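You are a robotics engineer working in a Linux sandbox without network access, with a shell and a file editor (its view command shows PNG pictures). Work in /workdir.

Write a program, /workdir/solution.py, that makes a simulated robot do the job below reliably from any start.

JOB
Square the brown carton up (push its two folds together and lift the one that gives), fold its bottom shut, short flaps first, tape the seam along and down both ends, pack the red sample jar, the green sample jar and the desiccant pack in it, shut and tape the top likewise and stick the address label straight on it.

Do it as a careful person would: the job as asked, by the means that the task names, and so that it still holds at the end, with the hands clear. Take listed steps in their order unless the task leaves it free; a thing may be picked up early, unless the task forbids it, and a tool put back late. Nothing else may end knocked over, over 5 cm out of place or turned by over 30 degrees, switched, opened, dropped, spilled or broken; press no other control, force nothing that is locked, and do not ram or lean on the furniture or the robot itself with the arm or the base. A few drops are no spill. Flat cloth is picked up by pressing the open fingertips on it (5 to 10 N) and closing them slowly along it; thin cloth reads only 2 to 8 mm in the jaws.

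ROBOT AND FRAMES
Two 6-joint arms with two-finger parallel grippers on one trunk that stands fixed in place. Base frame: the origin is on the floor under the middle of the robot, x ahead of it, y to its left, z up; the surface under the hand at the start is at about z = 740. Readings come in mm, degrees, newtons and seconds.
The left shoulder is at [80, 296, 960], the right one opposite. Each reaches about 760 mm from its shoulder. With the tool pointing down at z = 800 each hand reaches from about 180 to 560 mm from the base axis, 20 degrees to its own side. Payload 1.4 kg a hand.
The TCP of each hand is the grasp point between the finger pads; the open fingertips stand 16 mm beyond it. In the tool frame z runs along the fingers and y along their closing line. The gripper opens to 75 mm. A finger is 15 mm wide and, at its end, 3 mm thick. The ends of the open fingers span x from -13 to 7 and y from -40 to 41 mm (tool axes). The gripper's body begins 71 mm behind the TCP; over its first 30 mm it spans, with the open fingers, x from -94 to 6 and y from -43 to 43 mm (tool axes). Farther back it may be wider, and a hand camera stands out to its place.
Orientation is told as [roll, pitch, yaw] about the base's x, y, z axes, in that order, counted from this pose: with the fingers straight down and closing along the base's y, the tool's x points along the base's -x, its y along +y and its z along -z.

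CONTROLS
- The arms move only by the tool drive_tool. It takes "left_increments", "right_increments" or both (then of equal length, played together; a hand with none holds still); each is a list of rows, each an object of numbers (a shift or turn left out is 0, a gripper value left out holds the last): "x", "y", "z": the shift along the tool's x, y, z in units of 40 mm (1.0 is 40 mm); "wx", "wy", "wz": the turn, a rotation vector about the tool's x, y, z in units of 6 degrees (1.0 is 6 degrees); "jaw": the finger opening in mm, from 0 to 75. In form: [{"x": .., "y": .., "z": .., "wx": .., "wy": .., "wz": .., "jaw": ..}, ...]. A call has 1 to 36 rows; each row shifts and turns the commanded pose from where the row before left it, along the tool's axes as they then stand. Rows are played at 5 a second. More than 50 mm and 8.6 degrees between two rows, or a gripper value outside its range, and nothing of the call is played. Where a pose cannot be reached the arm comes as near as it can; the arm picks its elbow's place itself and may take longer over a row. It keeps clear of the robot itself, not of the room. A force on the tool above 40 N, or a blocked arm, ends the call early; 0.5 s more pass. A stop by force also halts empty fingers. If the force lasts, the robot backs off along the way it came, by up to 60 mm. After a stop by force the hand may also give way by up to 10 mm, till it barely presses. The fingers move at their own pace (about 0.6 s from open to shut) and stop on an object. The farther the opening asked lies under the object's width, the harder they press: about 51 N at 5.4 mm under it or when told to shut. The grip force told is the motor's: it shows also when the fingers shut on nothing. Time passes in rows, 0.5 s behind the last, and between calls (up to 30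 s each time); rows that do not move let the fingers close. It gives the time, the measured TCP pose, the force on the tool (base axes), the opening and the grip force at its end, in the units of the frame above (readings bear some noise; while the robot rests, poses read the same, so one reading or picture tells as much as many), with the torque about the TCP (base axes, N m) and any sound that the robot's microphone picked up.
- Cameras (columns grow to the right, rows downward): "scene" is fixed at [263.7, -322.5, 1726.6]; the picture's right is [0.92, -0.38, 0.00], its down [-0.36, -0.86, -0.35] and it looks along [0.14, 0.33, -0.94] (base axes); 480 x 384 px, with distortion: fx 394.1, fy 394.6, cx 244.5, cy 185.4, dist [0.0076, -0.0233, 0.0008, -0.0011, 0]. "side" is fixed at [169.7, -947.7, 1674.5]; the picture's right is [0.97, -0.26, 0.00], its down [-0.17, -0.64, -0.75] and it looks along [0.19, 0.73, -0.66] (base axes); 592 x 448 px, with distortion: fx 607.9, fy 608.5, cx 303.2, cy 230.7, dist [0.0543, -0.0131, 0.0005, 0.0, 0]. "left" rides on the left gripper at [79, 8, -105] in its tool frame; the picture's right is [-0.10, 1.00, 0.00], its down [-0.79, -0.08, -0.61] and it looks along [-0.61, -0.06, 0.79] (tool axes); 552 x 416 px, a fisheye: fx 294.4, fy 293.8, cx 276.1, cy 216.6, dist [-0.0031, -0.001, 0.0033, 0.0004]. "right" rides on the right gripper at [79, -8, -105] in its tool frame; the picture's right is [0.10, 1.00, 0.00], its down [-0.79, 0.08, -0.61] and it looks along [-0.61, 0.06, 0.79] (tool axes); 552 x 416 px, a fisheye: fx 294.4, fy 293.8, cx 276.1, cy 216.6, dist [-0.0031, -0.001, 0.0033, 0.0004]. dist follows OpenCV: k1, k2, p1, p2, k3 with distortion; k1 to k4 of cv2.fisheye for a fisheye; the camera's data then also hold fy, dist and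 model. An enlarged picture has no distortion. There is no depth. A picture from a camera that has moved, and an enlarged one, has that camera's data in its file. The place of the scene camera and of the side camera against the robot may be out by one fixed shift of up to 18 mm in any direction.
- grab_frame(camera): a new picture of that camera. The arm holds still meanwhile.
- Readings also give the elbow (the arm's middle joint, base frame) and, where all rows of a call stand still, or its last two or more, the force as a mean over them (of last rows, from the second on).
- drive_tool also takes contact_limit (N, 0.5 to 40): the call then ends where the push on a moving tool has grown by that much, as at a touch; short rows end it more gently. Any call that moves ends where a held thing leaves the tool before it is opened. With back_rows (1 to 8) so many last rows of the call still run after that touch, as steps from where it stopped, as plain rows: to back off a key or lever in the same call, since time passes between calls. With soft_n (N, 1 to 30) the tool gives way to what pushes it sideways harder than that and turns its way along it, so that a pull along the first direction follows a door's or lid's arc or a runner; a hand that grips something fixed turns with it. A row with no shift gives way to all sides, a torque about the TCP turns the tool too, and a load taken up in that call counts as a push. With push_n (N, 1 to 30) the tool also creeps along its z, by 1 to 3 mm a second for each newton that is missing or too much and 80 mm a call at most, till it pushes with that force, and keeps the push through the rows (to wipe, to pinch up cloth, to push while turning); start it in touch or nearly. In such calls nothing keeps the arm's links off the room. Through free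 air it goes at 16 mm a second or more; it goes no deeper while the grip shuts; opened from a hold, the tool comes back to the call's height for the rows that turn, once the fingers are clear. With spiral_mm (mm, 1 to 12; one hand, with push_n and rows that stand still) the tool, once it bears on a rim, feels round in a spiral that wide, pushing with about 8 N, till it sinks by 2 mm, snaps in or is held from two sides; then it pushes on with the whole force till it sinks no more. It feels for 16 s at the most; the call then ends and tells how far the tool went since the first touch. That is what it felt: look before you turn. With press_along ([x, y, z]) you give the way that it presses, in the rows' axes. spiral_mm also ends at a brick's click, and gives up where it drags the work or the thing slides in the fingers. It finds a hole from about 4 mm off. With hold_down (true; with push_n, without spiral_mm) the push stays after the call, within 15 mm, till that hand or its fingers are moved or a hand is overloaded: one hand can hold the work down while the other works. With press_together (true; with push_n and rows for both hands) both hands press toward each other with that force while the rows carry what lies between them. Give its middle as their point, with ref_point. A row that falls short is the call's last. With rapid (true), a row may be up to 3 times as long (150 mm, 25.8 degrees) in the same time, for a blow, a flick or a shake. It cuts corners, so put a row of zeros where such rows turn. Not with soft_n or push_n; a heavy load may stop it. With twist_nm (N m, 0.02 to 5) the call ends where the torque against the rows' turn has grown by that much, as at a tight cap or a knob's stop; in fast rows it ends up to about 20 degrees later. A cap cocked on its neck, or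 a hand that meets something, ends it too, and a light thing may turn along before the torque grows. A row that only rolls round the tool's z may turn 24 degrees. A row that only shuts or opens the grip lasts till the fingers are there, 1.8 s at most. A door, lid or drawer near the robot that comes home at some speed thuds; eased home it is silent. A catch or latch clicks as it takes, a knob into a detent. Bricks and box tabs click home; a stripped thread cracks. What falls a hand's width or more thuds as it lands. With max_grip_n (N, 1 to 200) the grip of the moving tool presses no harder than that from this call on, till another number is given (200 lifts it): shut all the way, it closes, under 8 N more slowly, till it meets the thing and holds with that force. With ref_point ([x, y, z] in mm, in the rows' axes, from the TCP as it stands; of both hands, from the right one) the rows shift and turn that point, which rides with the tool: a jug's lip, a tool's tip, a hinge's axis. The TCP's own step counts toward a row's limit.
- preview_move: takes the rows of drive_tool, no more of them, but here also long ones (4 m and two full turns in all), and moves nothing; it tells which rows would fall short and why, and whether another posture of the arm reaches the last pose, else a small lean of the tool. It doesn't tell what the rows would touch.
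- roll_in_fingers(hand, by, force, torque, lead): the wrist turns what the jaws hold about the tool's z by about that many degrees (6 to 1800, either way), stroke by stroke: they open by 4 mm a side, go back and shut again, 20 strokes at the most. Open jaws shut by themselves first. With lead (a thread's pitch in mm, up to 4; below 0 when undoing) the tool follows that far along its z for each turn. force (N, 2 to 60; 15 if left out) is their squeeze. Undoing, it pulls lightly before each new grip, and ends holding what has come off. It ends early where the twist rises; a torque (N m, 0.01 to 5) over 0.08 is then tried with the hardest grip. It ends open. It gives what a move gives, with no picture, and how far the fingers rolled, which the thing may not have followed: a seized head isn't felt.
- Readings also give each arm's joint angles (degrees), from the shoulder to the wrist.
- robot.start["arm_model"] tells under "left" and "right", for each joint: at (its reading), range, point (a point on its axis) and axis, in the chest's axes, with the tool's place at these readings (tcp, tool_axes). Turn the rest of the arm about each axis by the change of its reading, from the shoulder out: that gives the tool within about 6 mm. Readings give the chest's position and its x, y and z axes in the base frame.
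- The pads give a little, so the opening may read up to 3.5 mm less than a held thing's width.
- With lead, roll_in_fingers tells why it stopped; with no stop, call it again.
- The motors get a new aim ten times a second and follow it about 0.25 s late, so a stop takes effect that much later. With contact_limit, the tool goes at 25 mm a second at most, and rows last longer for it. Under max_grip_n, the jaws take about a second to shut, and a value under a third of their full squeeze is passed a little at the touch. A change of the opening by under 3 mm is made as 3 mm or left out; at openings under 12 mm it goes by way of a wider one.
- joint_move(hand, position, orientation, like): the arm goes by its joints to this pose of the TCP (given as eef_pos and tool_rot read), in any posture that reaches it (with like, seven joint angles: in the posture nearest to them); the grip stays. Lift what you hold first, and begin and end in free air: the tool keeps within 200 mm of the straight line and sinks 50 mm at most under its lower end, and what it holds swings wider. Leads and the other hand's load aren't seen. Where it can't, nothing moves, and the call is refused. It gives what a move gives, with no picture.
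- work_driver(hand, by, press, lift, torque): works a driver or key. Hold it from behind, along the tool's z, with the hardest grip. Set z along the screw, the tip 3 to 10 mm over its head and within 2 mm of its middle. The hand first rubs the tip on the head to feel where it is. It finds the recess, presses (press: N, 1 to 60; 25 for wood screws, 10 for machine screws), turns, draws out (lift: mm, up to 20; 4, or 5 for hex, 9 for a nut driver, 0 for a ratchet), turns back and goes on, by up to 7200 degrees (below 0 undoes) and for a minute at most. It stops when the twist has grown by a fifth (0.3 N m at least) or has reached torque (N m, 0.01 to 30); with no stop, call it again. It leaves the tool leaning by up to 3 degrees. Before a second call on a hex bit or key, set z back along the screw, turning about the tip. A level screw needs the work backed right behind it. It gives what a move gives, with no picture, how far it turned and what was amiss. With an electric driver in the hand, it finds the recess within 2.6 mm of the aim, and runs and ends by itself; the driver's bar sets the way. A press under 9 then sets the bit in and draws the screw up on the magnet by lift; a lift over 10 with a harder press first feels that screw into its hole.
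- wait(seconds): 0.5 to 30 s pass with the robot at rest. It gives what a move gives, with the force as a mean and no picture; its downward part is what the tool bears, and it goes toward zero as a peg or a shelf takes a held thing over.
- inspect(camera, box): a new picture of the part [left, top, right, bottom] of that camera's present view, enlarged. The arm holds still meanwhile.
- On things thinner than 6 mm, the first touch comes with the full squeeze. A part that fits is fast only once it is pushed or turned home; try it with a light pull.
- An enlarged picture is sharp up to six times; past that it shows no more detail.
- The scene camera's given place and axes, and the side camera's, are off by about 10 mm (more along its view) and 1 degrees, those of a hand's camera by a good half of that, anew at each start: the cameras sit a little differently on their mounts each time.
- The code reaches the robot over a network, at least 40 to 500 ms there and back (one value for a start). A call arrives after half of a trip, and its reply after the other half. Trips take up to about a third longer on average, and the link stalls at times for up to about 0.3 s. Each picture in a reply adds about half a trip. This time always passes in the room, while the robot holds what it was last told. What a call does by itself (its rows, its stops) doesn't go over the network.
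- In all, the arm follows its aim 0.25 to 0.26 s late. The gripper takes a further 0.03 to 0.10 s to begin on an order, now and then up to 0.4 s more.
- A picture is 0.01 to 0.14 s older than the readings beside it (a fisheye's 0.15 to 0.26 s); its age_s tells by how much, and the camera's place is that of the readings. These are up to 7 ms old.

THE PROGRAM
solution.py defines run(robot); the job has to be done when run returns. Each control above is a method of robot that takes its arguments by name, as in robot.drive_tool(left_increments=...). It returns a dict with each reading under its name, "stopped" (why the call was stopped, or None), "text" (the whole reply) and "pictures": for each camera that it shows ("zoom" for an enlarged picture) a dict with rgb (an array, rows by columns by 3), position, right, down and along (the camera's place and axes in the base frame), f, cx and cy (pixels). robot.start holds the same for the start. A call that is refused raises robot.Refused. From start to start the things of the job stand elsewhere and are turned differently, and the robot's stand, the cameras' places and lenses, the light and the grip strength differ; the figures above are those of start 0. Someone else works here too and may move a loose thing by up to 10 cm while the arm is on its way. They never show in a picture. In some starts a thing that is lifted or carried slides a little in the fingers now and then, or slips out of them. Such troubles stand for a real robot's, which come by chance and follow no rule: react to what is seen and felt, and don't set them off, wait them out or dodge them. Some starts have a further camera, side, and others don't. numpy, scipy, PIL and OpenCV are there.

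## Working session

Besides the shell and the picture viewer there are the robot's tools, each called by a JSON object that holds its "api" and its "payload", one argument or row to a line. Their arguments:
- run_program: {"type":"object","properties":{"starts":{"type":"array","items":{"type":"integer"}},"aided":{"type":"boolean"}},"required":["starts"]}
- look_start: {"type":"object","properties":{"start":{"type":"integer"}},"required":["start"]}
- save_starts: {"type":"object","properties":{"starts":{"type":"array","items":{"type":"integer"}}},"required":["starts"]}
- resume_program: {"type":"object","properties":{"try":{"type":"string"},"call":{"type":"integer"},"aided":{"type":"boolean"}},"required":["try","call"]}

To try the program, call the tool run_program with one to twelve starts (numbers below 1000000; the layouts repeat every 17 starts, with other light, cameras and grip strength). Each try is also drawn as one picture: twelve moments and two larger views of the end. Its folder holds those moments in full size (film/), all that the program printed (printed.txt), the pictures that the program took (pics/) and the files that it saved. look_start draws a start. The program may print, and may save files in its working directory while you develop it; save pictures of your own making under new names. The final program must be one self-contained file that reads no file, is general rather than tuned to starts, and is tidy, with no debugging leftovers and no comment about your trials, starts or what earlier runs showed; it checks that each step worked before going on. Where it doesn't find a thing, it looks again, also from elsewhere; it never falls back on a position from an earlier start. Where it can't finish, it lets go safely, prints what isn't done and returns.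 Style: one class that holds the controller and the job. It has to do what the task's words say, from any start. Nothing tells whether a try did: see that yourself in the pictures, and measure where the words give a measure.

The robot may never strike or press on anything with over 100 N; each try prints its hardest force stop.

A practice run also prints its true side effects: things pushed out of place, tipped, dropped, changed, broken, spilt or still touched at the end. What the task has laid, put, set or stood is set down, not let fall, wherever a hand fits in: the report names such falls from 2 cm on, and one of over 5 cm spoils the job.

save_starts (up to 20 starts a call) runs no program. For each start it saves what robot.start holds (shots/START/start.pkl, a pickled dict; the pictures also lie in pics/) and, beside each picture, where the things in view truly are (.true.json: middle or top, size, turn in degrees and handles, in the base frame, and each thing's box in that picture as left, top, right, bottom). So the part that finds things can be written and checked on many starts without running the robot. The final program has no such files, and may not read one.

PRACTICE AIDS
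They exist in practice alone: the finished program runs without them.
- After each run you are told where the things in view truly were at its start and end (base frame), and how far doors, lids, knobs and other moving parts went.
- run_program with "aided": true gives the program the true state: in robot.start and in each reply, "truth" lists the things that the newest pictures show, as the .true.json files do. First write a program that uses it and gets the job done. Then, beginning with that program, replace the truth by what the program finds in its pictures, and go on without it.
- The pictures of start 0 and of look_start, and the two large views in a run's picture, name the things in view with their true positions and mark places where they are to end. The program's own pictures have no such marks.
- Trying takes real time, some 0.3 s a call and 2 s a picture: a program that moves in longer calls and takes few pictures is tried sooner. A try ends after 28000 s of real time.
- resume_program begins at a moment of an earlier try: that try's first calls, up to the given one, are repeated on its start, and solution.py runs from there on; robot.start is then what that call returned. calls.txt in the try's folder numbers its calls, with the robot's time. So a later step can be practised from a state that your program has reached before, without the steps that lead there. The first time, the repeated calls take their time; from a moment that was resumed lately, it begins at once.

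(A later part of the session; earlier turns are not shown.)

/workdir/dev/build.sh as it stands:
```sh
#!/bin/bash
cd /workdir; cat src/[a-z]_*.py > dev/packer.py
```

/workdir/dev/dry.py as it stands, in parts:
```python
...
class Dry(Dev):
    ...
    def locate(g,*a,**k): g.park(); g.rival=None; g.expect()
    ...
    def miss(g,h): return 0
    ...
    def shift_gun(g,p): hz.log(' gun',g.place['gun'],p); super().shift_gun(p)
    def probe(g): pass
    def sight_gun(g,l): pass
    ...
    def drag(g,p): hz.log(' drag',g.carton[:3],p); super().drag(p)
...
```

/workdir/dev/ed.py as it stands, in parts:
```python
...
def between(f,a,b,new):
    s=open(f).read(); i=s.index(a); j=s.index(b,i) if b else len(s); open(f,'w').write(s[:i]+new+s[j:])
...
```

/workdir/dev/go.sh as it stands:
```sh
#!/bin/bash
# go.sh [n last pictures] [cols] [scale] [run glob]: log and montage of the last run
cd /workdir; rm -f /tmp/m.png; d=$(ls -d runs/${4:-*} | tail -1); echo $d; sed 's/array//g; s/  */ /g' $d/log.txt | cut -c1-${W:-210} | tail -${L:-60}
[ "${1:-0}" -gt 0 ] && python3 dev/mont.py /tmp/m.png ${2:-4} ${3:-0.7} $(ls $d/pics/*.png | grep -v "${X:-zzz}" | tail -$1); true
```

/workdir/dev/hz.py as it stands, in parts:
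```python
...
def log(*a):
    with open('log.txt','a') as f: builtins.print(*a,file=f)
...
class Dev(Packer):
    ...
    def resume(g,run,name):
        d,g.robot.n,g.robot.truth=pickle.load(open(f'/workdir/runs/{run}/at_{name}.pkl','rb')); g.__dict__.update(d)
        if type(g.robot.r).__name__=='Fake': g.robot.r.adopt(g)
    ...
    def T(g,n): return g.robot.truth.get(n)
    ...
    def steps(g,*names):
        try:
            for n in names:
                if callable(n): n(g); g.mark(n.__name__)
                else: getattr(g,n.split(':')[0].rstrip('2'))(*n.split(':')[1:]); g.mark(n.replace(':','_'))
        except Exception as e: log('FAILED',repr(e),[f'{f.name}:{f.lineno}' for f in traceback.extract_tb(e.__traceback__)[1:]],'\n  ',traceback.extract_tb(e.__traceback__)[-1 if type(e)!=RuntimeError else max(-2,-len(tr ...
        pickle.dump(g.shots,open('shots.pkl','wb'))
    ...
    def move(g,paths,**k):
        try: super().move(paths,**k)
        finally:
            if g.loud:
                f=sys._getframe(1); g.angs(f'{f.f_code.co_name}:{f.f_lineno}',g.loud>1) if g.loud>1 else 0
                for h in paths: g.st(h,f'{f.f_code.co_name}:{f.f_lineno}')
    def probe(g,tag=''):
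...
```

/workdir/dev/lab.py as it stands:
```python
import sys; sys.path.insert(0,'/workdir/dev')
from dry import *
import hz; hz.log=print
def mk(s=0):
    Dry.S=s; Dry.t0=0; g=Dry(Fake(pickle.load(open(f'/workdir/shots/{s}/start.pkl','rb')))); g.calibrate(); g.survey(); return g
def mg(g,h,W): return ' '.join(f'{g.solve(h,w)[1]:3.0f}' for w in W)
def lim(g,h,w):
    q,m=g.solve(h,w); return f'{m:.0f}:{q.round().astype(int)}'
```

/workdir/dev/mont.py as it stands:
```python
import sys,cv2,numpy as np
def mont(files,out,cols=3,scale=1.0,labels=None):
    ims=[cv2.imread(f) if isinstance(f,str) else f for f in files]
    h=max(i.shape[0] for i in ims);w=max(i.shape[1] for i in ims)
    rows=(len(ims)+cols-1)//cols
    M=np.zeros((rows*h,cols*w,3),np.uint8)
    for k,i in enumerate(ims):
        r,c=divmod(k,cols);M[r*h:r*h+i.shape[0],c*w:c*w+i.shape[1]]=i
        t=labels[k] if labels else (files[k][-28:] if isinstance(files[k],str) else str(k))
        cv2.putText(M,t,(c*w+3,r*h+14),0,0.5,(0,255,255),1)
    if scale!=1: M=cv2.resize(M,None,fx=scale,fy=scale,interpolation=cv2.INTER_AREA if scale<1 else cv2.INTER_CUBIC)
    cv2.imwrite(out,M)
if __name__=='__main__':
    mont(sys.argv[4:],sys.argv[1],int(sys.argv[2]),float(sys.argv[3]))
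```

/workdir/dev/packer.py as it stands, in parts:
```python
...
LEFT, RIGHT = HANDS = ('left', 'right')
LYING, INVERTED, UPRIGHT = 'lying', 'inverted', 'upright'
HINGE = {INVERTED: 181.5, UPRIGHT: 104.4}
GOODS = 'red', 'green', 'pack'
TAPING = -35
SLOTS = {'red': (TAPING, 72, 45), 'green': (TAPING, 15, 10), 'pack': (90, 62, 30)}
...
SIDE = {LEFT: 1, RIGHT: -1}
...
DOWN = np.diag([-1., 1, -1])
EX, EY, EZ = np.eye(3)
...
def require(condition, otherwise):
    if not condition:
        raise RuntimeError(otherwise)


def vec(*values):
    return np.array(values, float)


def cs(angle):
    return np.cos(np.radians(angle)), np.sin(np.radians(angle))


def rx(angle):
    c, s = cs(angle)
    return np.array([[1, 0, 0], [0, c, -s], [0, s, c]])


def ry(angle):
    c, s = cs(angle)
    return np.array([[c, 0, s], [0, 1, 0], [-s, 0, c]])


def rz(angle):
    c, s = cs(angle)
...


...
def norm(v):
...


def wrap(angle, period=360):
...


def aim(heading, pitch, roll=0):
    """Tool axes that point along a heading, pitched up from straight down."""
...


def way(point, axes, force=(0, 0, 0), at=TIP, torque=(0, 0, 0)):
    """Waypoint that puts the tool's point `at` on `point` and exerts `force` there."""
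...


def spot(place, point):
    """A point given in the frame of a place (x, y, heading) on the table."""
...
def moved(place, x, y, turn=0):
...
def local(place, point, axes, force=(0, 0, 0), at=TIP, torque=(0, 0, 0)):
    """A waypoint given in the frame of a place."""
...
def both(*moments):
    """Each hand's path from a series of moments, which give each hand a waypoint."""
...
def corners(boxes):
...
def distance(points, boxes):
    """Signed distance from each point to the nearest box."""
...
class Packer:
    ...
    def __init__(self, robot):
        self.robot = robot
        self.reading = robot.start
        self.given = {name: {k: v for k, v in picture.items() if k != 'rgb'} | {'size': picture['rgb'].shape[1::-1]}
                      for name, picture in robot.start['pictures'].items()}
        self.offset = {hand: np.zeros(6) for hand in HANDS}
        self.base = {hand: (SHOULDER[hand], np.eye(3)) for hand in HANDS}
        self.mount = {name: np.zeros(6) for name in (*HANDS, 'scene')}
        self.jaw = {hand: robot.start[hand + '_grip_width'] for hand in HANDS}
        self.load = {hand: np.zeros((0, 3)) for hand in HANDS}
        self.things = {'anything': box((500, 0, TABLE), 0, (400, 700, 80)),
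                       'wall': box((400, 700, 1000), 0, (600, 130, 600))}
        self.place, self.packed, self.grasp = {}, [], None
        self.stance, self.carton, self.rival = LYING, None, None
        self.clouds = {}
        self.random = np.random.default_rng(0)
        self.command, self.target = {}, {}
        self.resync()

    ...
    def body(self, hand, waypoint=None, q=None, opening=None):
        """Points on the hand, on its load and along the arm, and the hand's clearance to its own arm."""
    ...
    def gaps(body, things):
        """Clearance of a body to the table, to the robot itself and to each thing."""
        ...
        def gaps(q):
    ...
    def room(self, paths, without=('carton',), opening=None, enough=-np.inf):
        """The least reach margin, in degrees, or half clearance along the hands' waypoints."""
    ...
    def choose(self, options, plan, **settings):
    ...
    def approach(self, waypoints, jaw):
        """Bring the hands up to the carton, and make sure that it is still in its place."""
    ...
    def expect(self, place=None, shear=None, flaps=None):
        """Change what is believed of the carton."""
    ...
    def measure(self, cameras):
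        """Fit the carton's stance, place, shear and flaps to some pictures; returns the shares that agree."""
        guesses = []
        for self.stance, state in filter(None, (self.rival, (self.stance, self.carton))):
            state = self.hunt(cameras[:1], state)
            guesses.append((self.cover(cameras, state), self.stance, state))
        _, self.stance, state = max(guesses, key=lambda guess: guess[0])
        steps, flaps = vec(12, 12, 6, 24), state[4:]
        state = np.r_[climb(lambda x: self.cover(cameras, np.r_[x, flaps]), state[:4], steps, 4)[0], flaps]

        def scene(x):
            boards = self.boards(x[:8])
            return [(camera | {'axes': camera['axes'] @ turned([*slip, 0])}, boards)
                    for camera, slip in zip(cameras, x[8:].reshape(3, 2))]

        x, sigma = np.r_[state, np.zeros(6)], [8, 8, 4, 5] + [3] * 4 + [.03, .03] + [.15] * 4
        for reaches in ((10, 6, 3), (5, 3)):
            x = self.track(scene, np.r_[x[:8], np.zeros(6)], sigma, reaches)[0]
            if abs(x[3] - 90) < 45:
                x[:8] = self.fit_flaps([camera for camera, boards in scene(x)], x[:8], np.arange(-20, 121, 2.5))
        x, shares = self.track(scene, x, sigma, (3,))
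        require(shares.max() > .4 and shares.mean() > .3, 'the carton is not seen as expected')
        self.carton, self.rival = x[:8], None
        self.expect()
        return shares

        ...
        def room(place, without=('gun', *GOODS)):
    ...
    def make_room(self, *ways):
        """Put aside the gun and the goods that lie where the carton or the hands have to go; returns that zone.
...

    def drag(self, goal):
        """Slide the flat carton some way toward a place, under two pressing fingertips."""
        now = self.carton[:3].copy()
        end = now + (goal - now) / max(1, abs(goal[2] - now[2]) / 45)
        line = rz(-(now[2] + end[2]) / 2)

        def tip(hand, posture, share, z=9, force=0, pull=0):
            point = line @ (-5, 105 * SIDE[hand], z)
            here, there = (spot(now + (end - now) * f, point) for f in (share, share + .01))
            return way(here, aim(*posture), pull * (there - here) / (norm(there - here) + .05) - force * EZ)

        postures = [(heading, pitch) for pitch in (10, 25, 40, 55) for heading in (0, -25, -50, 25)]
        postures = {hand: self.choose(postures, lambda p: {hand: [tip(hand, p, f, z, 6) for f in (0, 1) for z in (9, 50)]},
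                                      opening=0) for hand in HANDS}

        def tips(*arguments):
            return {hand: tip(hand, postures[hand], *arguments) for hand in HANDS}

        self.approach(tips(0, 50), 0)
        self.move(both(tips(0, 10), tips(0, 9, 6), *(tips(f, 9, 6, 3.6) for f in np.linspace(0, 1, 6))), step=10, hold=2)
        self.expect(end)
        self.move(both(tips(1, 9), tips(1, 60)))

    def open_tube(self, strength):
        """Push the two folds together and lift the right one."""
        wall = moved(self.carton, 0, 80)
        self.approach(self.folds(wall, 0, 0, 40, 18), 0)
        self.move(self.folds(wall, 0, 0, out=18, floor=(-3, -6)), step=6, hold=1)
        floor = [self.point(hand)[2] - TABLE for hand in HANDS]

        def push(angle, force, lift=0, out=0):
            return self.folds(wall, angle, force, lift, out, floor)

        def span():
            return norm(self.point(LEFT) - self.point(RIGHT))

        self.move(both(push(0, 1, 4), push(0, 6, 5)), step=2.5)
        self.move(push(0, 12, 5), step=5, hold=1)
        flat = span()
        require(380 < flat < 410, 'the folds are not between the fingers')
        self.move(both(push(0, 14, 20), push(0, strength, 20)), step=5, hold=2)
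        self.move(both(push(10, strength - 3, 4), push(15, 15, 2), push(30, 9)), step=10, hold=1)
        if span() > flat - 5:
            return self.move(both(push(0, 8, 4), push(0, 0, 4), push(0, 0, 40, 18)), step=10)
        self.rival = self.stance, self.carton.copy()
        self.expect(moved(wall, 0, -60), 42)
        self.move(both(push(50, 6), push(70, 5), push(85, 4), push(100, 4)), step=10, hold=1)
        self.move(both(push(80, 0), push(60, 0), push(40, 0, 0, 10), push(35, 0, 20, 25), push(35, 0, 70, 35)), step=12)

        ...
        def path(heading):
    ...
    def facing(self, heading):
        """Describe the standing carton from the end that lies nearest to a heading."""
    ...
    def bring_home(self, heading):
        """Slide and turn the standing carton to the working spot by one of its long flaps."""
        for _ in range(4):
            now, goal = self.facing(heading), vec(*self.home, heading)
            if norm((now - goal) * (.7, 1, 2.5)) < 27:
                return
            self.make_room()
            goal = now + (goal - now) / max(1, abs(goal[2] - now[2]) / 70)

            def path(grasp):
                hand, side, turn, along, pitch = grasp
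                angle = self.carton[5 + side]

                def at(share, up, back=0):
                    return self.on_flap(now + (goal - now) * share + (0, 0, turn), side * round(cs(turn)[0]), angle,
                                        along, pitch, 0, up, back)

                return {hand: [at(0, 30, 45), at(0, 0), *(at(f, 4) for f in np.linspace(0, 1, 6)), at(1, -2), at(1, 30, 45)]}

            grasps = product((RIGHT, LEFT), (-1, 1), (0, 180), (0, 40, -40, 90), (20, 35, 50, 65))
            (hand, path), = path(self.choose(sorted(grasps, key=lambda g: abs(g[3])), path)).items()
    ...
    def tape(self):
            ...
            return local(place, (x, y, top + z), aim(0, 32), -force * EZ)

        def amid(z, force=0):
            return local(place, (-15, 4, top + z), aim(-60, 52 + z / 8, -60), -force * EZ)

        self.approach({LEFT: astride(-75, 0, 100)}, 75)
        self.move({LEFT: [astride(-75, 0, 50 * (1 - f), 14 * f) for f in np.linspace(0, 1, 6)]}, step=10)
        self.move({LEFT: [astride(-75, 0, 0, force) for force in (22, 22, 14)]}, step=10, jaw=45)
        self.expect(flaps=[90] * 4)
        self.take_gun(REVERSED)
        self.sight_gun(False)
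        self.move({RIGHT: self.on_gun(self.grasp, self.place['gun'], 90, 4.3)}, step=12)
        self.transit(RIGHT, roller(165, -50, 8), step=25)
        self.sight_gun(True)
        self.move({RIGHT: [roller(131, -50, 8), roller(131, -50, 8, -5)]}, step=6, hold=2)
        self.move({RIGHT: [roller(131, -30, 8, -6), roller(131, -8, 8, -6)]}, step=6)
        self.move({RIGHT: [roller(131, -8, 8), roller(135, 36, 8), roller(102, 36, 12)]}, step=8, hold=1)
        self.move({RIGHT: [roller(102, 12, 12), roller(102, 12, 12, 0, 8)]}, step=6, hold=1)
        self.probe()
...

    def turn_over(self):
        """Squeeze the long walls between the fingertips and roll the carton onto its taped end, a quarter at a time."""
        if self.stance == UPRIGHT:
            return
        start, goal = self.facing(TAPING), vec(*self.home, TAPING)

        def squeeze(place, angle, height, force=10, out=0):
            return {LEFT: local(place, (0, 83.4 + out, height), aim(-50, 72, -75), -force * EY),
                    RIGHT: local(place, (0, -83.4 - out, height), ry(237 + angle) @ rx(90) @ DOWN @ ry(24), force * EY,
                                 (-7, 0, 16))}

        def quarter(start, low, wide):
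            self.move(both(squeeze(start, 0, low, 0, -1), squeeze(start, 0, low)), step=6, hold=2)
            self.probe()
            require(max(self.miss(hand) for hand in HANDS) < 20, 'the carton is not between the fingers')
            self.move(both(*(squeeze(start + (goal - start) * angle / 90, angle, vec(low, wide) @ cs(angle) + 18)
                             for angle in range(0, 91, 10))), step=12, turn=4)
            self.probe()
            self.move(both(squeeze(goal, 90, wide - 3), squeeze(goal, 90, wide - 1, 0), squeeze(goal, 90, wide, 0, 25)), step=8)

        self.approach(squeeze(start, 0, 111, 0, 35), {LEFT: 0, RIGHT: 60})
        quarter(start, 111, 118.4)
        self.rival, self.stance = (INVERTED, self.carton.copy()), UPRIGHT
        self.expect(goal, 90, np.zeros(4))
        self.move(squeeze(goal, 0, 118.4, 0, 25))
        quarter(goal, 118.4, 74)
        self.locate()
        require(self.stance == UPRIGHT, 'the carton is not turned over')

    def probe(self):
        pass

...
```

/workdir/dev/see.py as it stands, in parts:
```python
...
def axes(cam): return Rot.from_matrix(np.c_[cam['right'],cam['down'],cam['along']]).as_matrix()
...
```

View /tmp/m.png

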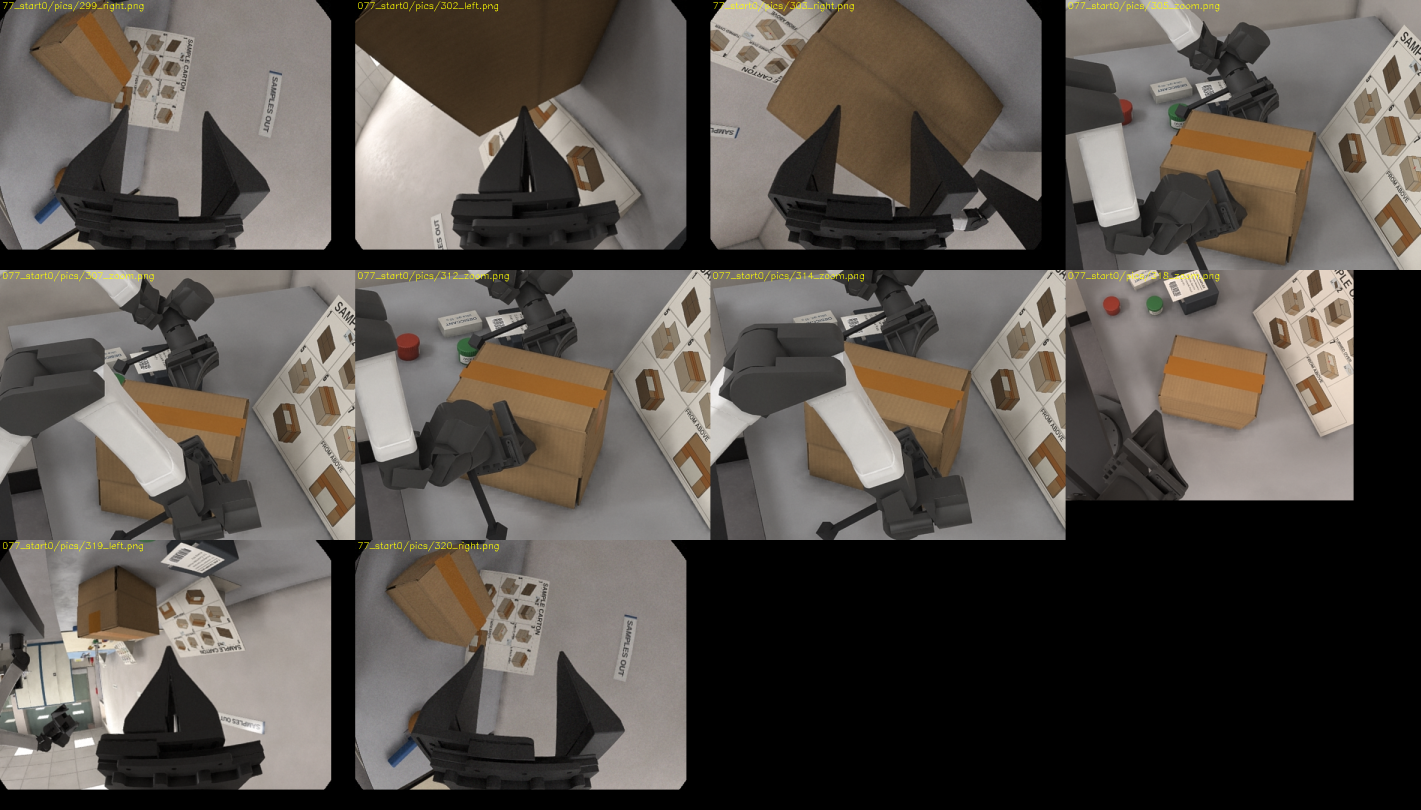

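```bash
cd /workdir && cat > solution.py <<'E'
import sys; sys.path.insert(0,'/workdir/dev')
from hz import *
def test(g):
    start=g.facing(TAPING)
    def squeeze(place, angle, height, force=10, out=0):
        return {LEFT: local(place, (0, 83.4 + out, height), aim(-50, 72, -75), -force * EY),
                RIGHT: local(place, (0, -83.4 - out, height), ry(237 + angle) @ rx(90) @ DOWN @ ry(24), force * EY, (-7, 0, 16))}
    def show():
        g.probe(); c=g.T('carton'); log('    C',c['centre'],c['yaw'],c['tilt'],[g.T(n)['centre'] for n in('left wall','right wall')],vec(*g.reading['right_torque']).round(2).tolist())
    g.approach(squeeze(start, 0, 111, 0, 35), {LEFT: 0, RIGHT: 60})
    g.move(both(squeeze(start, 0, 111, 0, -1), squeeze(start, 0, 111)), step=6, hold=2); show()
    g.move(squeeze(start, 0, 150), step=8, hold=1); show()
    for a in (15,30,50,70):
        g.move(squeeze(start, a, vec(111,118)@cs(a)+35), step=12,turn=4, hold=1); show()
def run(robot):
    g=Dev(robot); g.resume('076_start0','tape')
    g.steps(test)
E
```

```text
(no output)
```

{"api": "resume_program", "payload": {
  "try": "076_start0",
  "call": 247,
  "aided": true
}}

```text
start 0: the program ran to its end; ended at 510 s after 16 calls; force stops 0; side effects: parcel front bottom is still touched; picture: runs/078_start0/film.png
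truly, at the start (base frame, mm): brown carton middle [412.0, -70.0, 742.0], turned -90.0 degrees; red sample jar middle [300.0, 237.0, 760.0], turned 121.0 degrees; brown carton inside top [367.0, -70.0, 823.0], turned -90.0 degrees; green sample jar middle [424.0, 189.0, 760.0], turned -6.0 degrees; desiccant pack middle [430.0, 304.0, 752.0], turned -174.0 degrees; address label middle [527.0, 190.0, 815.0], turned -90.0 degrees; brown carton left bottom flap middle [325.0, -35.0, 748.0], turned to 0.0 degrees (shut 90.0, open 0.0); brown carton front bottom flap middle [321.0, -70.0, 742.0], turned to 0.0 degrees (shut 90.0, open 0.0); brown carton left wall middle [412.0, -35.0, 748.0], turned to 2.0 degrees (shut 90.0, open 0.0); brown carton back bottom flap middle [321.0, -230.0, 751.0], turned to 0.0 degrees (shut 90.0, open 0.0); brown carton right bottom flap middle [324.0, -265.0, 745.0], turned to -0.0 degrees (shut 90.0, open 0.0); brown carton back wall middle [412.0, -230.0, 751.0], turned to 178.0 degrees (shut 90.0, open 0.0); brown carton left top flap middle [499.0, -35.0, 748.0], turned to 0.0 degrees (shut 90.0, open 0.0); brown carton front top flap middle [503.0, -70.0, 742.0], turned to 0.0 degrees (shut 90.0, open 0.0); brown carton right wall middle [412.0, -265.0, 745.0], turned to 2.0 degrees (shut 90.0, open 0.0); brown carton back top flap middle [503.0, -230.0, 751.0], turned to 0.0 degrees (shut 90.0, open 0.0)
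truly, at the end (base frame, mm): brown carton middle [409.0, -202.0, 871.0], turned -27.0 degrees; red sample jar middle [300.0, 237.0, 760.0], turned 121.0 degrees; brown carton inside top [446.0, -129.0, 916.0], turned -27.0 degrees; green sample jar middle [424.0, 189.0, 760.0], turned -6.0 degrees; desiccant pack middle [430.0, 304.0, 752.0], turned -174.0 degrees; address label middle [527.0, 190.0, 815.0], turned -90.0 degrees; brown carton back bottom flap middle [469.0, -94.0, 922.0], turned to 90.2 degrees (shut 90.0, open 0.0); brown carton front bottom flap middle [427.0, -165.0, 922.0], turned to 90.1 degrees (shut 90.0, open 0.0); brown carton back wall middle [487.0, -58.0, 871.0], turned to 92.0 degrees (shut 90.0, open 0.0); brown carton left bottom flap middle [379.0, -97.0, 918.0], turned to 89.9 degrees (shut 90.0, open 0.0); brown carton right bottom flap middle [517.0, -163.0, 918.0], turned to 89.9 degrees (shut 90.0, open 0.0); brown carton left wall middle [344.0, -77.0, 871.0], turned to 88.0 degrees (shut 90.0, open 0.0); brown carton right wall middle [553.0, -182.0, 871.0], turned to 88.0 degrees (shut 90.0, open 0.0); brown carton back top flap middle [487.0, -59.0, 780.0], turned to 1.3 degrees (shut 90.0, open 0.0); brown carton front top flap middle [409.0, -202.0, 780.0], turned to -0.0 degrees (shut 90.0, open 0.0); brown carton left top flap middle [344.0, -77.0, 784.0], turned to 0.0 degrees (shut 90.0, open 0.0)
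truly, parts that move: brown carton left bottom flap turns from 90 (shut) to 0 (open) degrees: 0 at the start, 0 to 90 on the way, 89.9 at the end; brown carton front bottom flap turns from 90 (shut) to 0 (open) degrees: 0 at the start, 0 to 90.2 on the way, 90.1 at the end; brown carton left wall turns from 90 (shut) to 0 (open) degrees: 2 at the start, 2 to 88 on the way, 88 at the end; brown carton back bottom flap turns from 90 (shut) to 0 (open) degrees: 0 at the start, 0 to 90.3 on the way, 90.2 at the end; brown carton right bottom flap turns from 90 (shut) to 0 (open) degrees: -0 at the start, -0 to 90 on the way, 89.9 at the end; brown carton back wall turns from 90 (shut) to 0 (open) degrees: 178 at the start, 92 to 178 on the way, 92 at the end; brown carton left top flap turns from 90 (shut) to 0 (open) degrees: 0 at the start, 0 to 0 on the way, 0 at the end; brown carton front top flap turns from 90 (shut) to 0 (open) degrees: 0 at the start, 0 to 0.9 on the way, -0 at the end
```

```bash
cd /workdir && L=60 W=150 bash dev/go.sh 6 3 0.7
```

```text
runs/078_start0
#253 probe show:9 bbf=90 fbf=90 lbf=90 rbf=90 rw=88 [ 453.3 -131.8 -31.4] z=871 tilt=90
#253 l tip=[500.7 -61.1 851.7] e=[2. 0.6 0.6] er=[-0.2 -0.4 0. ] F=[6.7 8.3 1.2] w=0.0
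#253 r tip=[ 408.7 -207.7 845.8] e=[-3.8 -1.3 -2. ] er=[-0.1 0.3 0.1] F=[-5.3 -8.5 0. ] w=58.9
 C [416.0, -197.0, 871.0] -31.0 90 [[360.0, -68.0, 871.0], [561.0, -188.0, 871.0]] [-0.05, 0.12, -0.01]
#255 probe show:9 bbf=90 fbf=90 lbf=90 rbf=90 rw=88 [ 452.8 -132.3 -31.4] z=871 tilt=90
#255 l tip=[497.3 -59.8 879.6] e=[ -1.3 1.8 -10.3] er=[0.2 0.7 0. ] F=[ 4.6 8.9 -1.1] w=0.0
#255 r tip=[ 408.3 -207.3 882.4] e=[-4.2 -0.9 -4.4] er=[-0.2 0.5 0.3] F=[-5.4 -9. -2.5] w=58.9
 C [416.0, -198.0, 871.0] -31.0 90 [[359.0, -69.0, 871.0], [561.0, -188.0, 871.0]] [-0.03, 0.01, 0.04]
#257 probe show:9 bbf=90 fbf=90 lbf=90 rbf=90 rw=88 [ 452.8 -132.8 -31.4] z=871 tilt=90
#257 l tip=[498.8 -60.5 901.3] e=[ 0.2 1.1 -11.4] er=[0.2 0.7 0. ] F=[ 4.4 9.1 -3.1] w=0.0
#257 r tip=[ 408.3 -207.8 900.8] e=[-3.5 -1.7 -8.2] er=[-1. 0.7 0. ] F=[-4.4 -7.4 -3.5] w=58.9
 C [416.0, -198.0, 871.0] -31.0 90 [[360.0, -69.0, 871.0], [560.0, -189.0, 871.0]] [-0.14, -0.02, -0.03]
#259 probe show:9 bbf=90 fbf=90 lbf=90 rbf=90 rw=88 [ 450.3 -132.3 -32.4] z=872 tilt=91
#259 l tip=[498.3 -60.5 917. ] e=[ -0.2 1.1 -13. ] er=[ 0.2 0.8 -0.1] F=[ 4.4 8.2 -3. ] w=0.0
#259 r tip=[ 407. -204.5 924.3] e=[-3.9 0.9 -2. ] er=[-0.8 -0.3 0.6] F=[-7. -4.4 -1.7] w=58.9
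 C [411.0, -197.0, 874.0] -32.0 91 [[359.0, -66.0, 873.0], [556.0, -191.0, 872.0]] [-0.13, 0.0, -0.06]
#261 probe show:9 bbf=90 fbf=90 lbf=90 rbf=90 rw=88 [ 440.3 -134.7 -27.4] z=871 tilt=90
#261 l tip=[451.5 -94.7 929. ] e=[-44.5 -32.4 -7.9] er=[-1.7 3.7 -9. ] F=[ 2.4 -1.6 -2.2] w=0.0
#261 r tip=[ 413.5 -190.9 949.1] e=[ 4.2 13.4 14.7] er=[ 1.5 -5.8 4.1] F=[-3.7 1.7 -1.3] w=58.9
 C [409.0, -203.0, 871.0] -27.0 90 [[343.0, -79.0, 871.0], [552.0, -183.0, 871.0]] [-0.07, -0.04, -0.06]
#263 probe show:9 bbf=90 fbf=90 lbf=90 rbf=90 rw=88 [ 441.3 -133.2 -27.4] z=871 tilt=90
#263 l tip=[451.6 -95. 930.4] e=[-44.4 -32.6 6.2] er=[-2.1 3.4 -9. ] F=[0.3 0.3 0.9] w=0.0
#263 r tip=[ 417.9 -187.9 946.9] e=[ 9.5 15.8 24.2] er=[ 3.6 -8.1 3.7] F=[-2.7 1.6 2.7] w=58.7
 C [409.0, -202.0, 871.0] -27.0 90 [[344.0, -77.0, 871.0], [553.0, -182.0, 871.0]] [-0.06, -0.07, -0.06]
== test call 263 t=509.2
```

View /tmp/m.png

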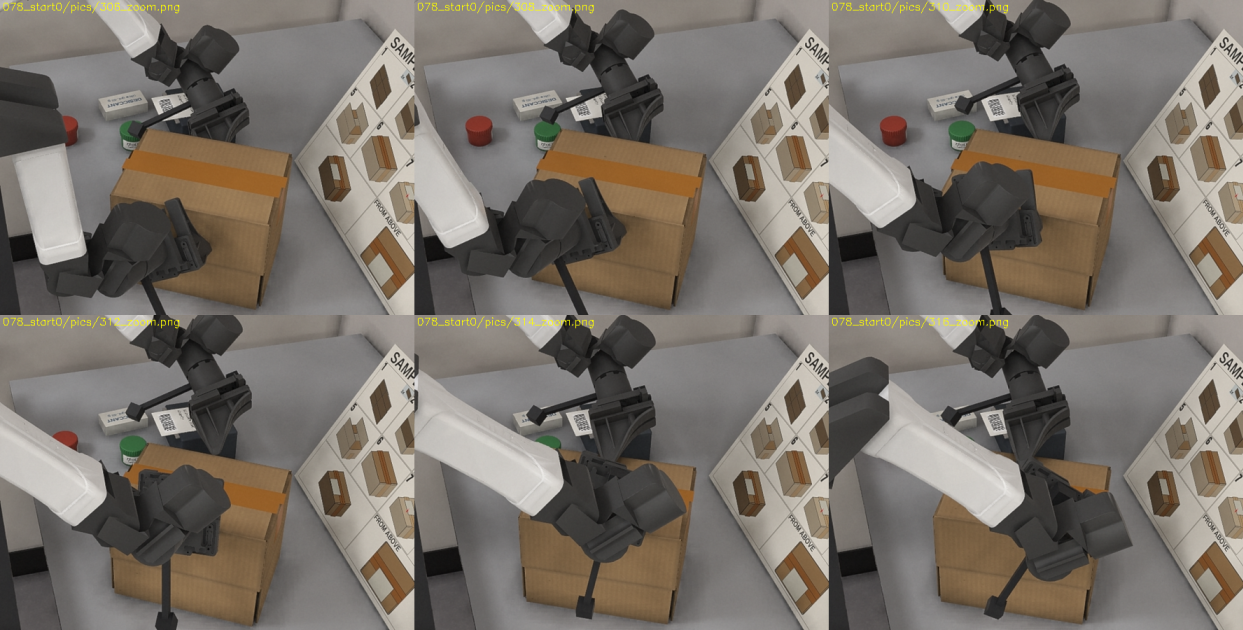

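```bash
cd /workdir
cat > /tmp/s1.py <<'E'
import sys; sys.path.insert(0,'/workdir/dev')
from lab import *
g=mk(0); g.stance=INVERTED; g.things={k:v for k,v in g.things.items() if k in('feeder','placard','wall')}
for head in (-35,-15,0):
  pl=vec(455,-130,head); print('heading',head)
  for h in HANDS:
    sd=SIDE[h]; print(h,'   ',' '.join(f'{r:3d}' for r in range(0,360,15)))
    for tilt in (0,10,20,30,40):
        row=[]
        for roll in range(0,360,15):
            W=[local(pl,(0,sd*83.4,z),ry(roll)@rx(-90*sd)@DOWN@ry(-tilt),-sd*10*EY,(2,0,16)) for z in (111,180)]
            m=g.room({h:W},opening=0 if h==LEFT else 60,enough=-3)
            row.append(f'{m:3.0f}' if m>0 else '  .')
        print('  t',f'{tilt:3d}',' '.join(row))
E
python3 /tmp/s1.py
```

```text
heading -35
left       0  15  30  45  60  75  90 105 120 135 150 165 180 195 210 225 240 255 270 285 300 315 330 345
  t   0   .   .   .   .   .   .   .   .   .   .   .   .   .   .   .   .   .   .   .   .   .   .   .   .
  t  10   .   .   .   .   .   .   .   .   .   .   .   .   .   .   .   .   .   .   .   .   .   .   .   .
  t  20   2   4   .   .   .   .   .   .   .   .   .   .   .   .   .   .   .   .   .   .   .   .   .   .
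  t  30   2  10  14   5   .   .   .   .   .   .   .   .   .   .   .   .   .   .   .   .   .   .   .   .
  t  40   1  13  21  24   .   .   .   .   .   .   .   .   .   .   .   .   .   .   .   .   .   .   .   .
right       0  15  30  45  60  75  90 105 120 135 150 165 180 195 210 225 240 255 270 285 300 315 330 345
  t   0   .   .   .   .   .   .   .   .   .   .   .   .   .   .   .   .   .   .   .   .   .   .   .   .
  t  10   .   .   .   .   .   .   .   .   .   .   .   .   .   .   .   .   .   .   .   .   .   .   .   .
  t  20   .   .   .   .   .   .   .   .   .   .   .   .   .   .   .   .   .   .   .   .   .   .   .   .
  t  30   .   .   .   1   .   .   .   .   .   .   .   2   .   .   .   .   .   .   .   .   .   .   .   .
  t  40   .   .   .   3   .   .   .   .   .   .   2   .   .   .   .   .   .   .   .   .   .   .   .   .
heading -15
left       0  15  30  45  60  75  90 105 120 135 150 165 180 195 210 225 240 255 270 285 300 315 330 345
  t   0   2   .   .   .   .   .   .   .   .   .   .   .   1   1   1   2   2   3   3   3   3   3   3   3
  t  10   1   1   .   .   .   .   .   .   .   .   .   .   .   .   .   .   .   .   .   .   .   .   .   .
  t  20   1   5   7   8   9  10  10  10   .   .   .   .   .   .   .   .   .   .   .   .   .   .   .   .
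  t  30   2   8  14  15  14  15  16  10   .   .   .   .   .   .   .   .   .   .   .   .   .   .   .   .
  t  40   4  14  13  14  16  17  17   .   .   .   .   .   .   .   .   .   .   .   .   .   .   .   .   .
right       0  15  30  45  60  75  90 105 120 135 150 165 180 195 210 225 240 255 270 285 300 315 330 345
  t   0   .   .   .   .   .   .   .   .   .   .   .   .   .   .   .   .   .   .   .   .   .   .   .   .
  t  10   .   7   7   7   8   8   8   8   8   9   .   .   .   .   .   .   .   .   .   .   .   .   .   .
  t  20   .   5  16  16  16  17  17  17  17   4   .   .   .   .   .   .   .   .   .   .   .   .   .   .
  t  30   .   .  22  25  25  25  25  25  15   .   .   .   .   .   .   .   .   .   .   .   .   .   .   .
  t  40   .   .  19  25  25  24  24  25   9   .   .   .   .   .   .   .   .   .   .   .   .   .   .   .
heading 0
left       0  15  30  45  60  75  90 105 120 135 150 165 180 195 210 225 240 255 270 285 300 315 330 345
  t   0   1   .   .   .   .   .   .   .   .   .   .   .   .   .   2   4   7   9  12  13  15  16  12   7
  t  10   1   .   .   .   .   .   .   .   .   .   .   2   4   .   .   .   .   .   .   .   .   .   .   3
  t  20   3   8   9   2   .   .   .   .   .   .   .   .   .   .   .   .   .   .   .   .   .   .   .   .
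  t  30   .  10  13   5   .   .   .   .   .   .   .   .   .   .   .   .   .   .   .   .   .   .   .   .
  t  40   .   8  13   6   1   .   .   .   .   .   .   .   .   .   .   .   .   .   .   .   .   .   .   .
right       0  15  30  45  60  75  90 105 120 135 150 165 180 195 210 225 240 255 270 285 300 315 330 345
  t   0   .   .   .   .   .   .   .   .   .   .   .   .   .   .   .   .   .   .   .   .   .   .   .   .
  t  10   .   .   .   .   .   .   .   .   .   .   .   .   .   .   .   .   .   .   .   .   .   .   .   .
  t  20   .   4   7  11  15  17   5   .   .   .   .   .   .   .   .   .   .   .   .   .   .   .   .   .
  t  30   .  11  13  17  21  24  13   .   .   .   .   .   .   .   .   .   .   .   .   .   .   .   .   .
  t  40   .  18  21  25  28  29  17   .   .   .   .   .   .   .   .   .   .   .   .   .   .   .   .   .
```

```bash
cd /workdir && python3 - <<'E'
import sys; sys.path.insert(0,'dev'); from ed import *
between(D,"    def drag(self, goal):","    def open_tube",'''    def drag(self, goal):
        """Slide the carton some way toward a place: flat, under two fingertips; standing, between them."""
        now, flat = self.carton[:3].copy(), self.stance == LYING
        end = now + (goal - now) / max(1, abs(goal[2] - now[2]) / 45)
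        middle = (now[2] + end[2]) / 2
        across = rz(-middle if flat else wrap(middle + 5, 90) - 5 - middle)

        def tip(hand, posture, share, gap=0, force=0, pull=0):
            side = across @ EY * SIDE[hand]
            point, out = (105 * side + 9 * EZ, EZ) if flat else (side * (118.4, 83.4, 0) + (HINGE[self.stance] - 22) * EZ, side)
            first, second = (now + (end - now) * f for f in (share, share + .01))
            here, there = spot(first, point + gap * out), spot(second, point + gap * out)
            return way(here, aim(*posture), pull * (there - here) / (norm(there - here) + .05) - force * rz(first[2]) @ out)

        postures = {hand: self.choose(
            [(heading, pitch) for pitch in (10, 25, 40, 55) for heading in (0, -25, -50, 25)] if flat else
            [(wrap(middle + 5, 90) - 5 - SIDE[hand] * turn, pitch) for pitch in (55, 47, 65) for turn in (90, 70, 110, 55, 125)],
            lambda posture: {hand: [tip(hand, posture, f, gap, 6) for f in (0, 1) for gap in (0, 40)]}, opening=0) for hand in HANDS}

        def tips(*arguments):
            return {hand: tip(hand, postures[hand], *arguments) for hand in HANDS}

        self.approach(tips(0, 40), 0)
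        self.move(both(tips(0, 1), tips(0, 0, 6), *(tips(f, 0, 6, .6 + 3 * flat) for f in np.linspace(0, 1, 6))), step=10, hold=2)
        self.expect(end)
        self.move(both(tips(1), tips(1, 45)))

''')
between(E,"    def turn_over(self):","    def probe",'''    def turn_over(self):
        """Squeeze the long walls between the fingertips and roll the carton onto its taped end, a quarter at a time."""
        if self.stance == UPRIGHT:
            return
        self.bring_home(ROLLING)
        start, goal = self.facing(ROLLING), vec(*self.home, ROLLING)

        def squeeze(place, angle, height, force=10, out=0, weight=0):
            return {hand: local(place, (0, SIDE[hand] * (83.4 + out), height), ry(roll) @ rx(-90 * SIDE[hand]) @ DOWN @ ry(-30),
                                (0, -SIDE[hand] * force, weight), (1, 0, 16)) for hand, roll in ((LEFT, 45), (RIGHT, 27 + angle))}

        def quarter(start, low, wide):
            self.move(both(squeeze(start, 0, low, 0, -1), squeeze(start, 0, low)), step=6, hold=2)
            self.probe()
            require(max(self.miss(hand) for hand in HANDS) < 20, 'the carton is not between the fingers')
            for part in (range(0, 1), range(10, 50, 10), range(50, 91, 10)):
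                self.move(both(*(squeeze(start + (goal - start) * angle / 90, angle, vec(low, wide) @ cs(angle) + 18, weight=.7)
                                 for angle in part)), step=12, turn=4)
                self.probe()
            self.move(both(squeeze(goal, 90, wide - 3), squeeze(goal, 90, wide - 1, 0), squeeze(goal, 90, wide, 0, 25)), step=8)

        self.approach(squeeze(start, 0, 117, 0, 35), {LEFT: 0, RIGHT: 60})
        quarter(start, 117, 118.4)
        self.rival, self.stance = (INVERTED, self.carton.copy()), UPRIGHT
        self.expect(goal, 90, np.zeros(4))
        self.move(squeeze(goal, 0, 118.4, 0, 25))
        quarter(goal, 118.4, 68)
        self.locate()
        require(self.stance == UPRIGHT, 'the carton is not turned over')

''')
sub(A,"TAPING = -35","TAPING, ROLLING = -35, -13")
sub(E,'''            self.make_room()
            goal = now + (goal - now) / max(1, abs(goal[2] - now[2]) / 70)
''','''            self.make_room()
            if self.stance in self.shut:
                self.drag(goal)
                self.locate()
                continue
            goal = now + (goal - now) / max(1, abs(goal[2] - now[2]) / 70)
''')
sub(B,"self.place, self.packed, self.grasp = {}, [], None","self.place, self.packed, self.shut, self.grasp = {}, [], set(), None")
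sub(E,"        self.expect(flaps=[90] * 4)\n","        self.expect(flaps=[90] * 4)\n        self.shut.add(self.stance)\n")
sub(C,"            if abs(x[3] - 90) < 45:\n","            if self.stance in self.shut:\n                x[4:8] = 90\n            elif abs(x[3] - 90) < 45:\n")
E
cat > solution.py <<'E'
import sys; sys.path.insert(0,'/workdir/dev')
from hz import *
def run(robot):
    g=Dev(robot); g.resume('076_start0','tape'); g.shut={INVERTED}; g.expect(flaps=[90]*4)
    g.steps('turn_over')
E
bash dev/build.sh; python3 dev/dry.py 0
```

```text
-- start 0
 drag [ 455.2 -132.8  -31.4] [ 455. -130.  -13.]
  tight quarter 1499 {'l:feeder': -11}
  tight turn_over 1512 {'l:feeder': 0}
  tight quarter 1499 {'l:feeder': -9}
  tight quarter 1506 {'l:feeder': -9}
```

```bash
cd /workdir && cat > /tmp/s1.py <<'E'
import sys; sys.path.insert(0,'/workdir/dev')
from lab import *
for s in (0,12,13,3):
  g=mk(s); g.stance=INVERTED; g.things={k:v for k,v in g.things.items() if k in('feeder','placard','wall')}
  for dy in (0,-30):
   pl=vec(*g.home,-13)+(0,dy,0); print('start',s,pl,g.place['label'])
   for h in HANDS:
    sd=SIDE[h]
    for tilt in ((20,30,40,48) if h==LEFT else (30,)):
        row=[]
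        for roll in range(0,136,15):
            W=[local(pl,(0,sd*(83.4+o),z),ry(roll)@rx(-90*sd)@DOWN@ry(-tilt),-sd*10*EY*(o==0),(1,0,16)) for z,o in (((80,0),(80,20),(180,0)) if h==LEFT or roll>100 else ((117,0),(117,25),(170,0)))]
            m=g.room({h:W},opening=0 if h==LEFT else 60,enough=-3)
            row.append(f'{m:3.0f}' if m>0 else '  .')
        print('  ',h[0],f'{tilt:3d}',' '.join(row))
E
python3 /tmp/s1.py
```

```text
start 0 [ 455. -130.  -13.] [527. 190.   0.]
   l  20   .   .   .   .   .   .   .   .   .   .
   l  30   .   .   .   3   4   5   5   5   .   .
   l  40   .   1   5   4   4   4   6   5   .   .
   l  48   .   6   8   9  11  13  14   .   .   .
   r  30   .   3  23  24  24  24  25  25  10   .
start 0 [ 455. -160.  -13.] [527. 190.   0.]
   l  20   .   .   .   .   .   .   .   .   .   .
   l  30   .   .   1   5   9   8   7   6   .   .
   l  40   1   5  12  15  12  10   9   2   .   .
   l  48   .  16  19  15  12  10  10   .   .   .
   r  30   .   9  19  20  22  24  25  17   2   .
start 12 [ 455. -140.  -13.] [569.  68. -19.]
   l  20   .   .   .   .   .   .   .   .   .   .
   l  30   .   .   .   .   .   .   .   .   .   .
   l  40   .   .   .   .   .   .   .   .   .   .
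   l  48   .   .   .   .   .   .   .   .   .   .
   r  30   .   5  21  22  23  24  25  23   7   .
start 12 [ 455. -170.  -13.] [569.  68. -19.]
   l  20   .   .   .   .   .   .   .   .   .   .
   l  30   .   .   .   .   .   .   .   .   .   .
   l  40   .   .   .   .   .   .   .   .   .   .
   l  48   .   .   .   .   .   .   .   .   .   .
   r  30   .  12  17  19  22  24  26  14   .   .
start 13 [ 455. -130.  -13.] [627.  40.   0.]
   l  20   .   .   .   .   .   2   8   7   6   .
   l  30   5   6   3   5   1   4   8   7   .   .
   l  40   .  14  11  11  10   6   8   5   .   .
   l  48   .  13  18  16  15  12   8   .   .   .
   r  30   .   3  23  24  24  24  25  25  10   .
start 13 [ 455. -160.  -13.] [627.  40.   0.]
   l  20   .   .   .   .   .   0   .   .   .   .
   l  30   5   6   3   5   1   3   5   6   .   .
   l  40   1  14  11  11   9   6   6   2   .   .
   l  48   .  16  18  15  12  10   7   .   .   .
   r  30   .   9  19  20  22  24  25  17   2   .
start 3 [ 455. -130.  -13.] [514. 126. -22.]
   l  20   .   .   .   .   .   .   .   .   .   .
   l  30   .   .   .   .   .   .   .   .   .   .
   l  40   .   .   .   .   .   .   .   .   .   .
   l  48   .   .   .   .   .   .   .   .   .   .
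   r  30   .   3  23  24  24  24  25  25  10   .
start 3 [ 455. -160.  -13.] [514. 126. -22.]
   l  20   .   .   .   .   .   .   .   .   .   .
   l  30   .   .   .   .   .   .   .   .   .   .
   l  40   .   .   .   .   .   .   .   .   .   .
   l  48   .   .   .   0   1   0   .   .   .   .
   r  30   .   9  19  20  22  24  25  17   2   .
```

```bash
cd /workdir && cat > /tmp/s1.py <<'E'
import sys; sys.path.insert(0,'/workdir/dev')
from lab import *
for s in (12,3):
  g=mk(s); g.stance=INVERTED; g.things={k:v for k,v in g.things.items() if k in('feeder','placard','wall')}
  pl=vec(*g.home,-13); print(s,list(g.things),corners(g.things['feeder'])[0][::2,:2].round().tolist())
  h=LEFT;sd=1
  for roll,tilt in ((45,48),(75,48),(90,48),(90,60)):
    for z,o in ((80,0),(80,20),(180,0)):
        w=local(pl,(0,sd*(83.4+o),z),ry(roll)@rx(-90*sd)@DOWN@ry(-tilt),-sd*10*EY*(o==0),(1,0,16))
        b=g.body(h,w,opening=0); P=np.r_[b[:3]]
        print(roll,tilt,z,o,lim(g,h,w),g.gaps(b,g.things.values()),P[distance(P,g.things['feeder']).argmin()])
E
python3 /tmp/s1.py
```

```text
12 ['wall', 'placard', 'feeder'] [[518.0, 22.0], [557.0, 135.0], [630.0, -16.0], [669.0, 97.0]]
45 48 80 0 17:[ 31  45 110 -31  52 101] [ 46.6  58.  237.  215.9  -4.9] [510.5  60.6 811.1]
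45 48 80 20 19:[ 24  45 112 -29  56  99] [ 46.6  58.  236.2 211.8 -11.7] [519.7  70.1 804.2]
45 48 180 0 17:[ 31  30 107 -13  52 101] [146.6  58.  237.  258.2  70.7] [497.9  54.6 886.6]
75 48 80 0 13:[ 29  50  86  16  46 105] [ 52.   58.  236.6 207.   -3. ] [505.4  52.9 798.5]
75 48 80 20 16:[ 23  49  87  20  51 102] [ 52.   58.  235.8 202.9  -2.3] [533.4  66.9 805. ]
75 48 180 0 13:[ 29  40  78  33  46 105] [152.1  58.  236.6 249.2  78.7] [481.9  58.3 892.1]
90 48 80 0 12:[ 29  58  66  41  43 106] [ 57.7  58.  236.4 200.   -6. ] [526.1  57.  807.4]
90 48 80 20 15:[ 23  58  67  45  49 103] [ 57.7  58.  235.7 196.   -8.1] [530.6  76.5 807.4]
90 48 180 0 12:[ 29  51  56  58  43 106] [157.8  58.  236.4 242.3  81.8] [524.2  48.6 897.8]
90 60 80 0 11:[ 31  58  60  49  53 107] [ 75.5  58.  237.3 212.    6.3] [524.6  50.6 822.3]
90 60 80 20 14:[ 25  57  62  53  61 104] [ 75.5  58.  236.6 207.9   6.3] [529.1  70.1 822.3]
90 60 180 0 11:[ 31  54  44  69  53 107] [175.5  58.  237.3 254.3 106.4] [524.6  50.6 922.4]
3 ['wall', 'placard', 'feeder'] [[461.0, 83.0], [506.0, 194.0], [570.0, 39.0], [615.0, 150.0]]
45 48 80 0 17:[ 29  45 111 -31  51 101] [ 46.6  58.  236.7 145.8  -7.4] [485.4  80.8 803.8]
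45 48 80 20 19:[ 23  44 113 -28  55  99] [ 46.6  58.  235.8 141.7 -20.6] [497.7  94.1 793.4]
45 48 180 0 17:[ 29  29 109 -13  51 101] [146.6  58.  236.7 188.   72.7] [497.9  64.6 886.6]
75 48 80 0 14:[ 28  49  87  16  45 104] [ 52.   58.  236.3 136.8  -6.2] [504.9  71.9 807.8]
75 48 80 20 17:[ 22  49  88  20  51 101] [ 52.   58.  235.5 132.7 -15.5] [509.9  82.4 798.5]
75 48 180 0 14:[ 28  39  80  33  45 104] [152.1  58.  236.3 179.1  78.3] [481.9  68.3 892.1]
90 48 80 0 14:[ 27  57  68  42  42 104] [ 57.7  58.  236.  129.9  -6.6] [526.1  67.  807.4]
90 48 80 20 17:[ 21  57  69  46  48 101] [ 57.7  58.  235.3 125.8 -16.3] [528.7  78.  797.7]
90 48 180 0 14:[ 27  50  58  59  42 104] [157.8  58.  236.  172.2  83.8] [524.2  58.6 897.8]
90 60 80 0 12:[ 30  56  62  49  53 106] [ 75.5  58.  237.  141.8   8.3] [524.6  60.6 822.3]
90 60 80 20 15:[ 24  56  64  53  61 103] [ 75.5  58.  236.2 137.7   8.3] [529.1  80.1 822.3]
90 60 180 0 12:[ 30  53  47  68  53 106] [175.5  58.  237.  184.1 108.4] [524.6  60.6 922.4]
```

```bash
cd /workdir && python3 - <<'E'
import sys; sys.path.insert(0,'dev'); from ed import *
sub(E,'''            return {hand: local(place, (0, SIDE[hand] * (83.4 + out), height), ry(roll) @ rx(-90 * SIDE[hand]) @ DOWN @ ry(-30),
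                                (0, -SIDE[hand] * force, weight), (1, 0, 16)) for hand, roll in ((LEFT, 45), (RIGHT, 27 + angle))}
''','''            axes = {LEFT: aim(-80, 40), RIGHT: ry(27 + angle) @ rx(90) @ DOWN @ ry(-30)}
            return {hand: local(place, (0, side * (83.4 + out), height + out), axes[hand], (0, -side * force, weight), (1, 0, 16))
                    for hand, side in SIDE.items()}
''')
sub(E,"quarter(goal, 118.4, 68)","quarter(moved(goal, -34, 0), 118.4, 100)")
sub(E,"self.move(squeeze(goal, 0, 118.4, 0, 25))","self.move(squeeze(moved(goal, -34, 0), 0, 118.4, 0, 25))")
E
bash dev/build.sh; python3 dev/dry.py 0
```

```text
-- start 0
 drag [ 455.2 -132.8  -31.4] [ 455. -130.  -13.]
```

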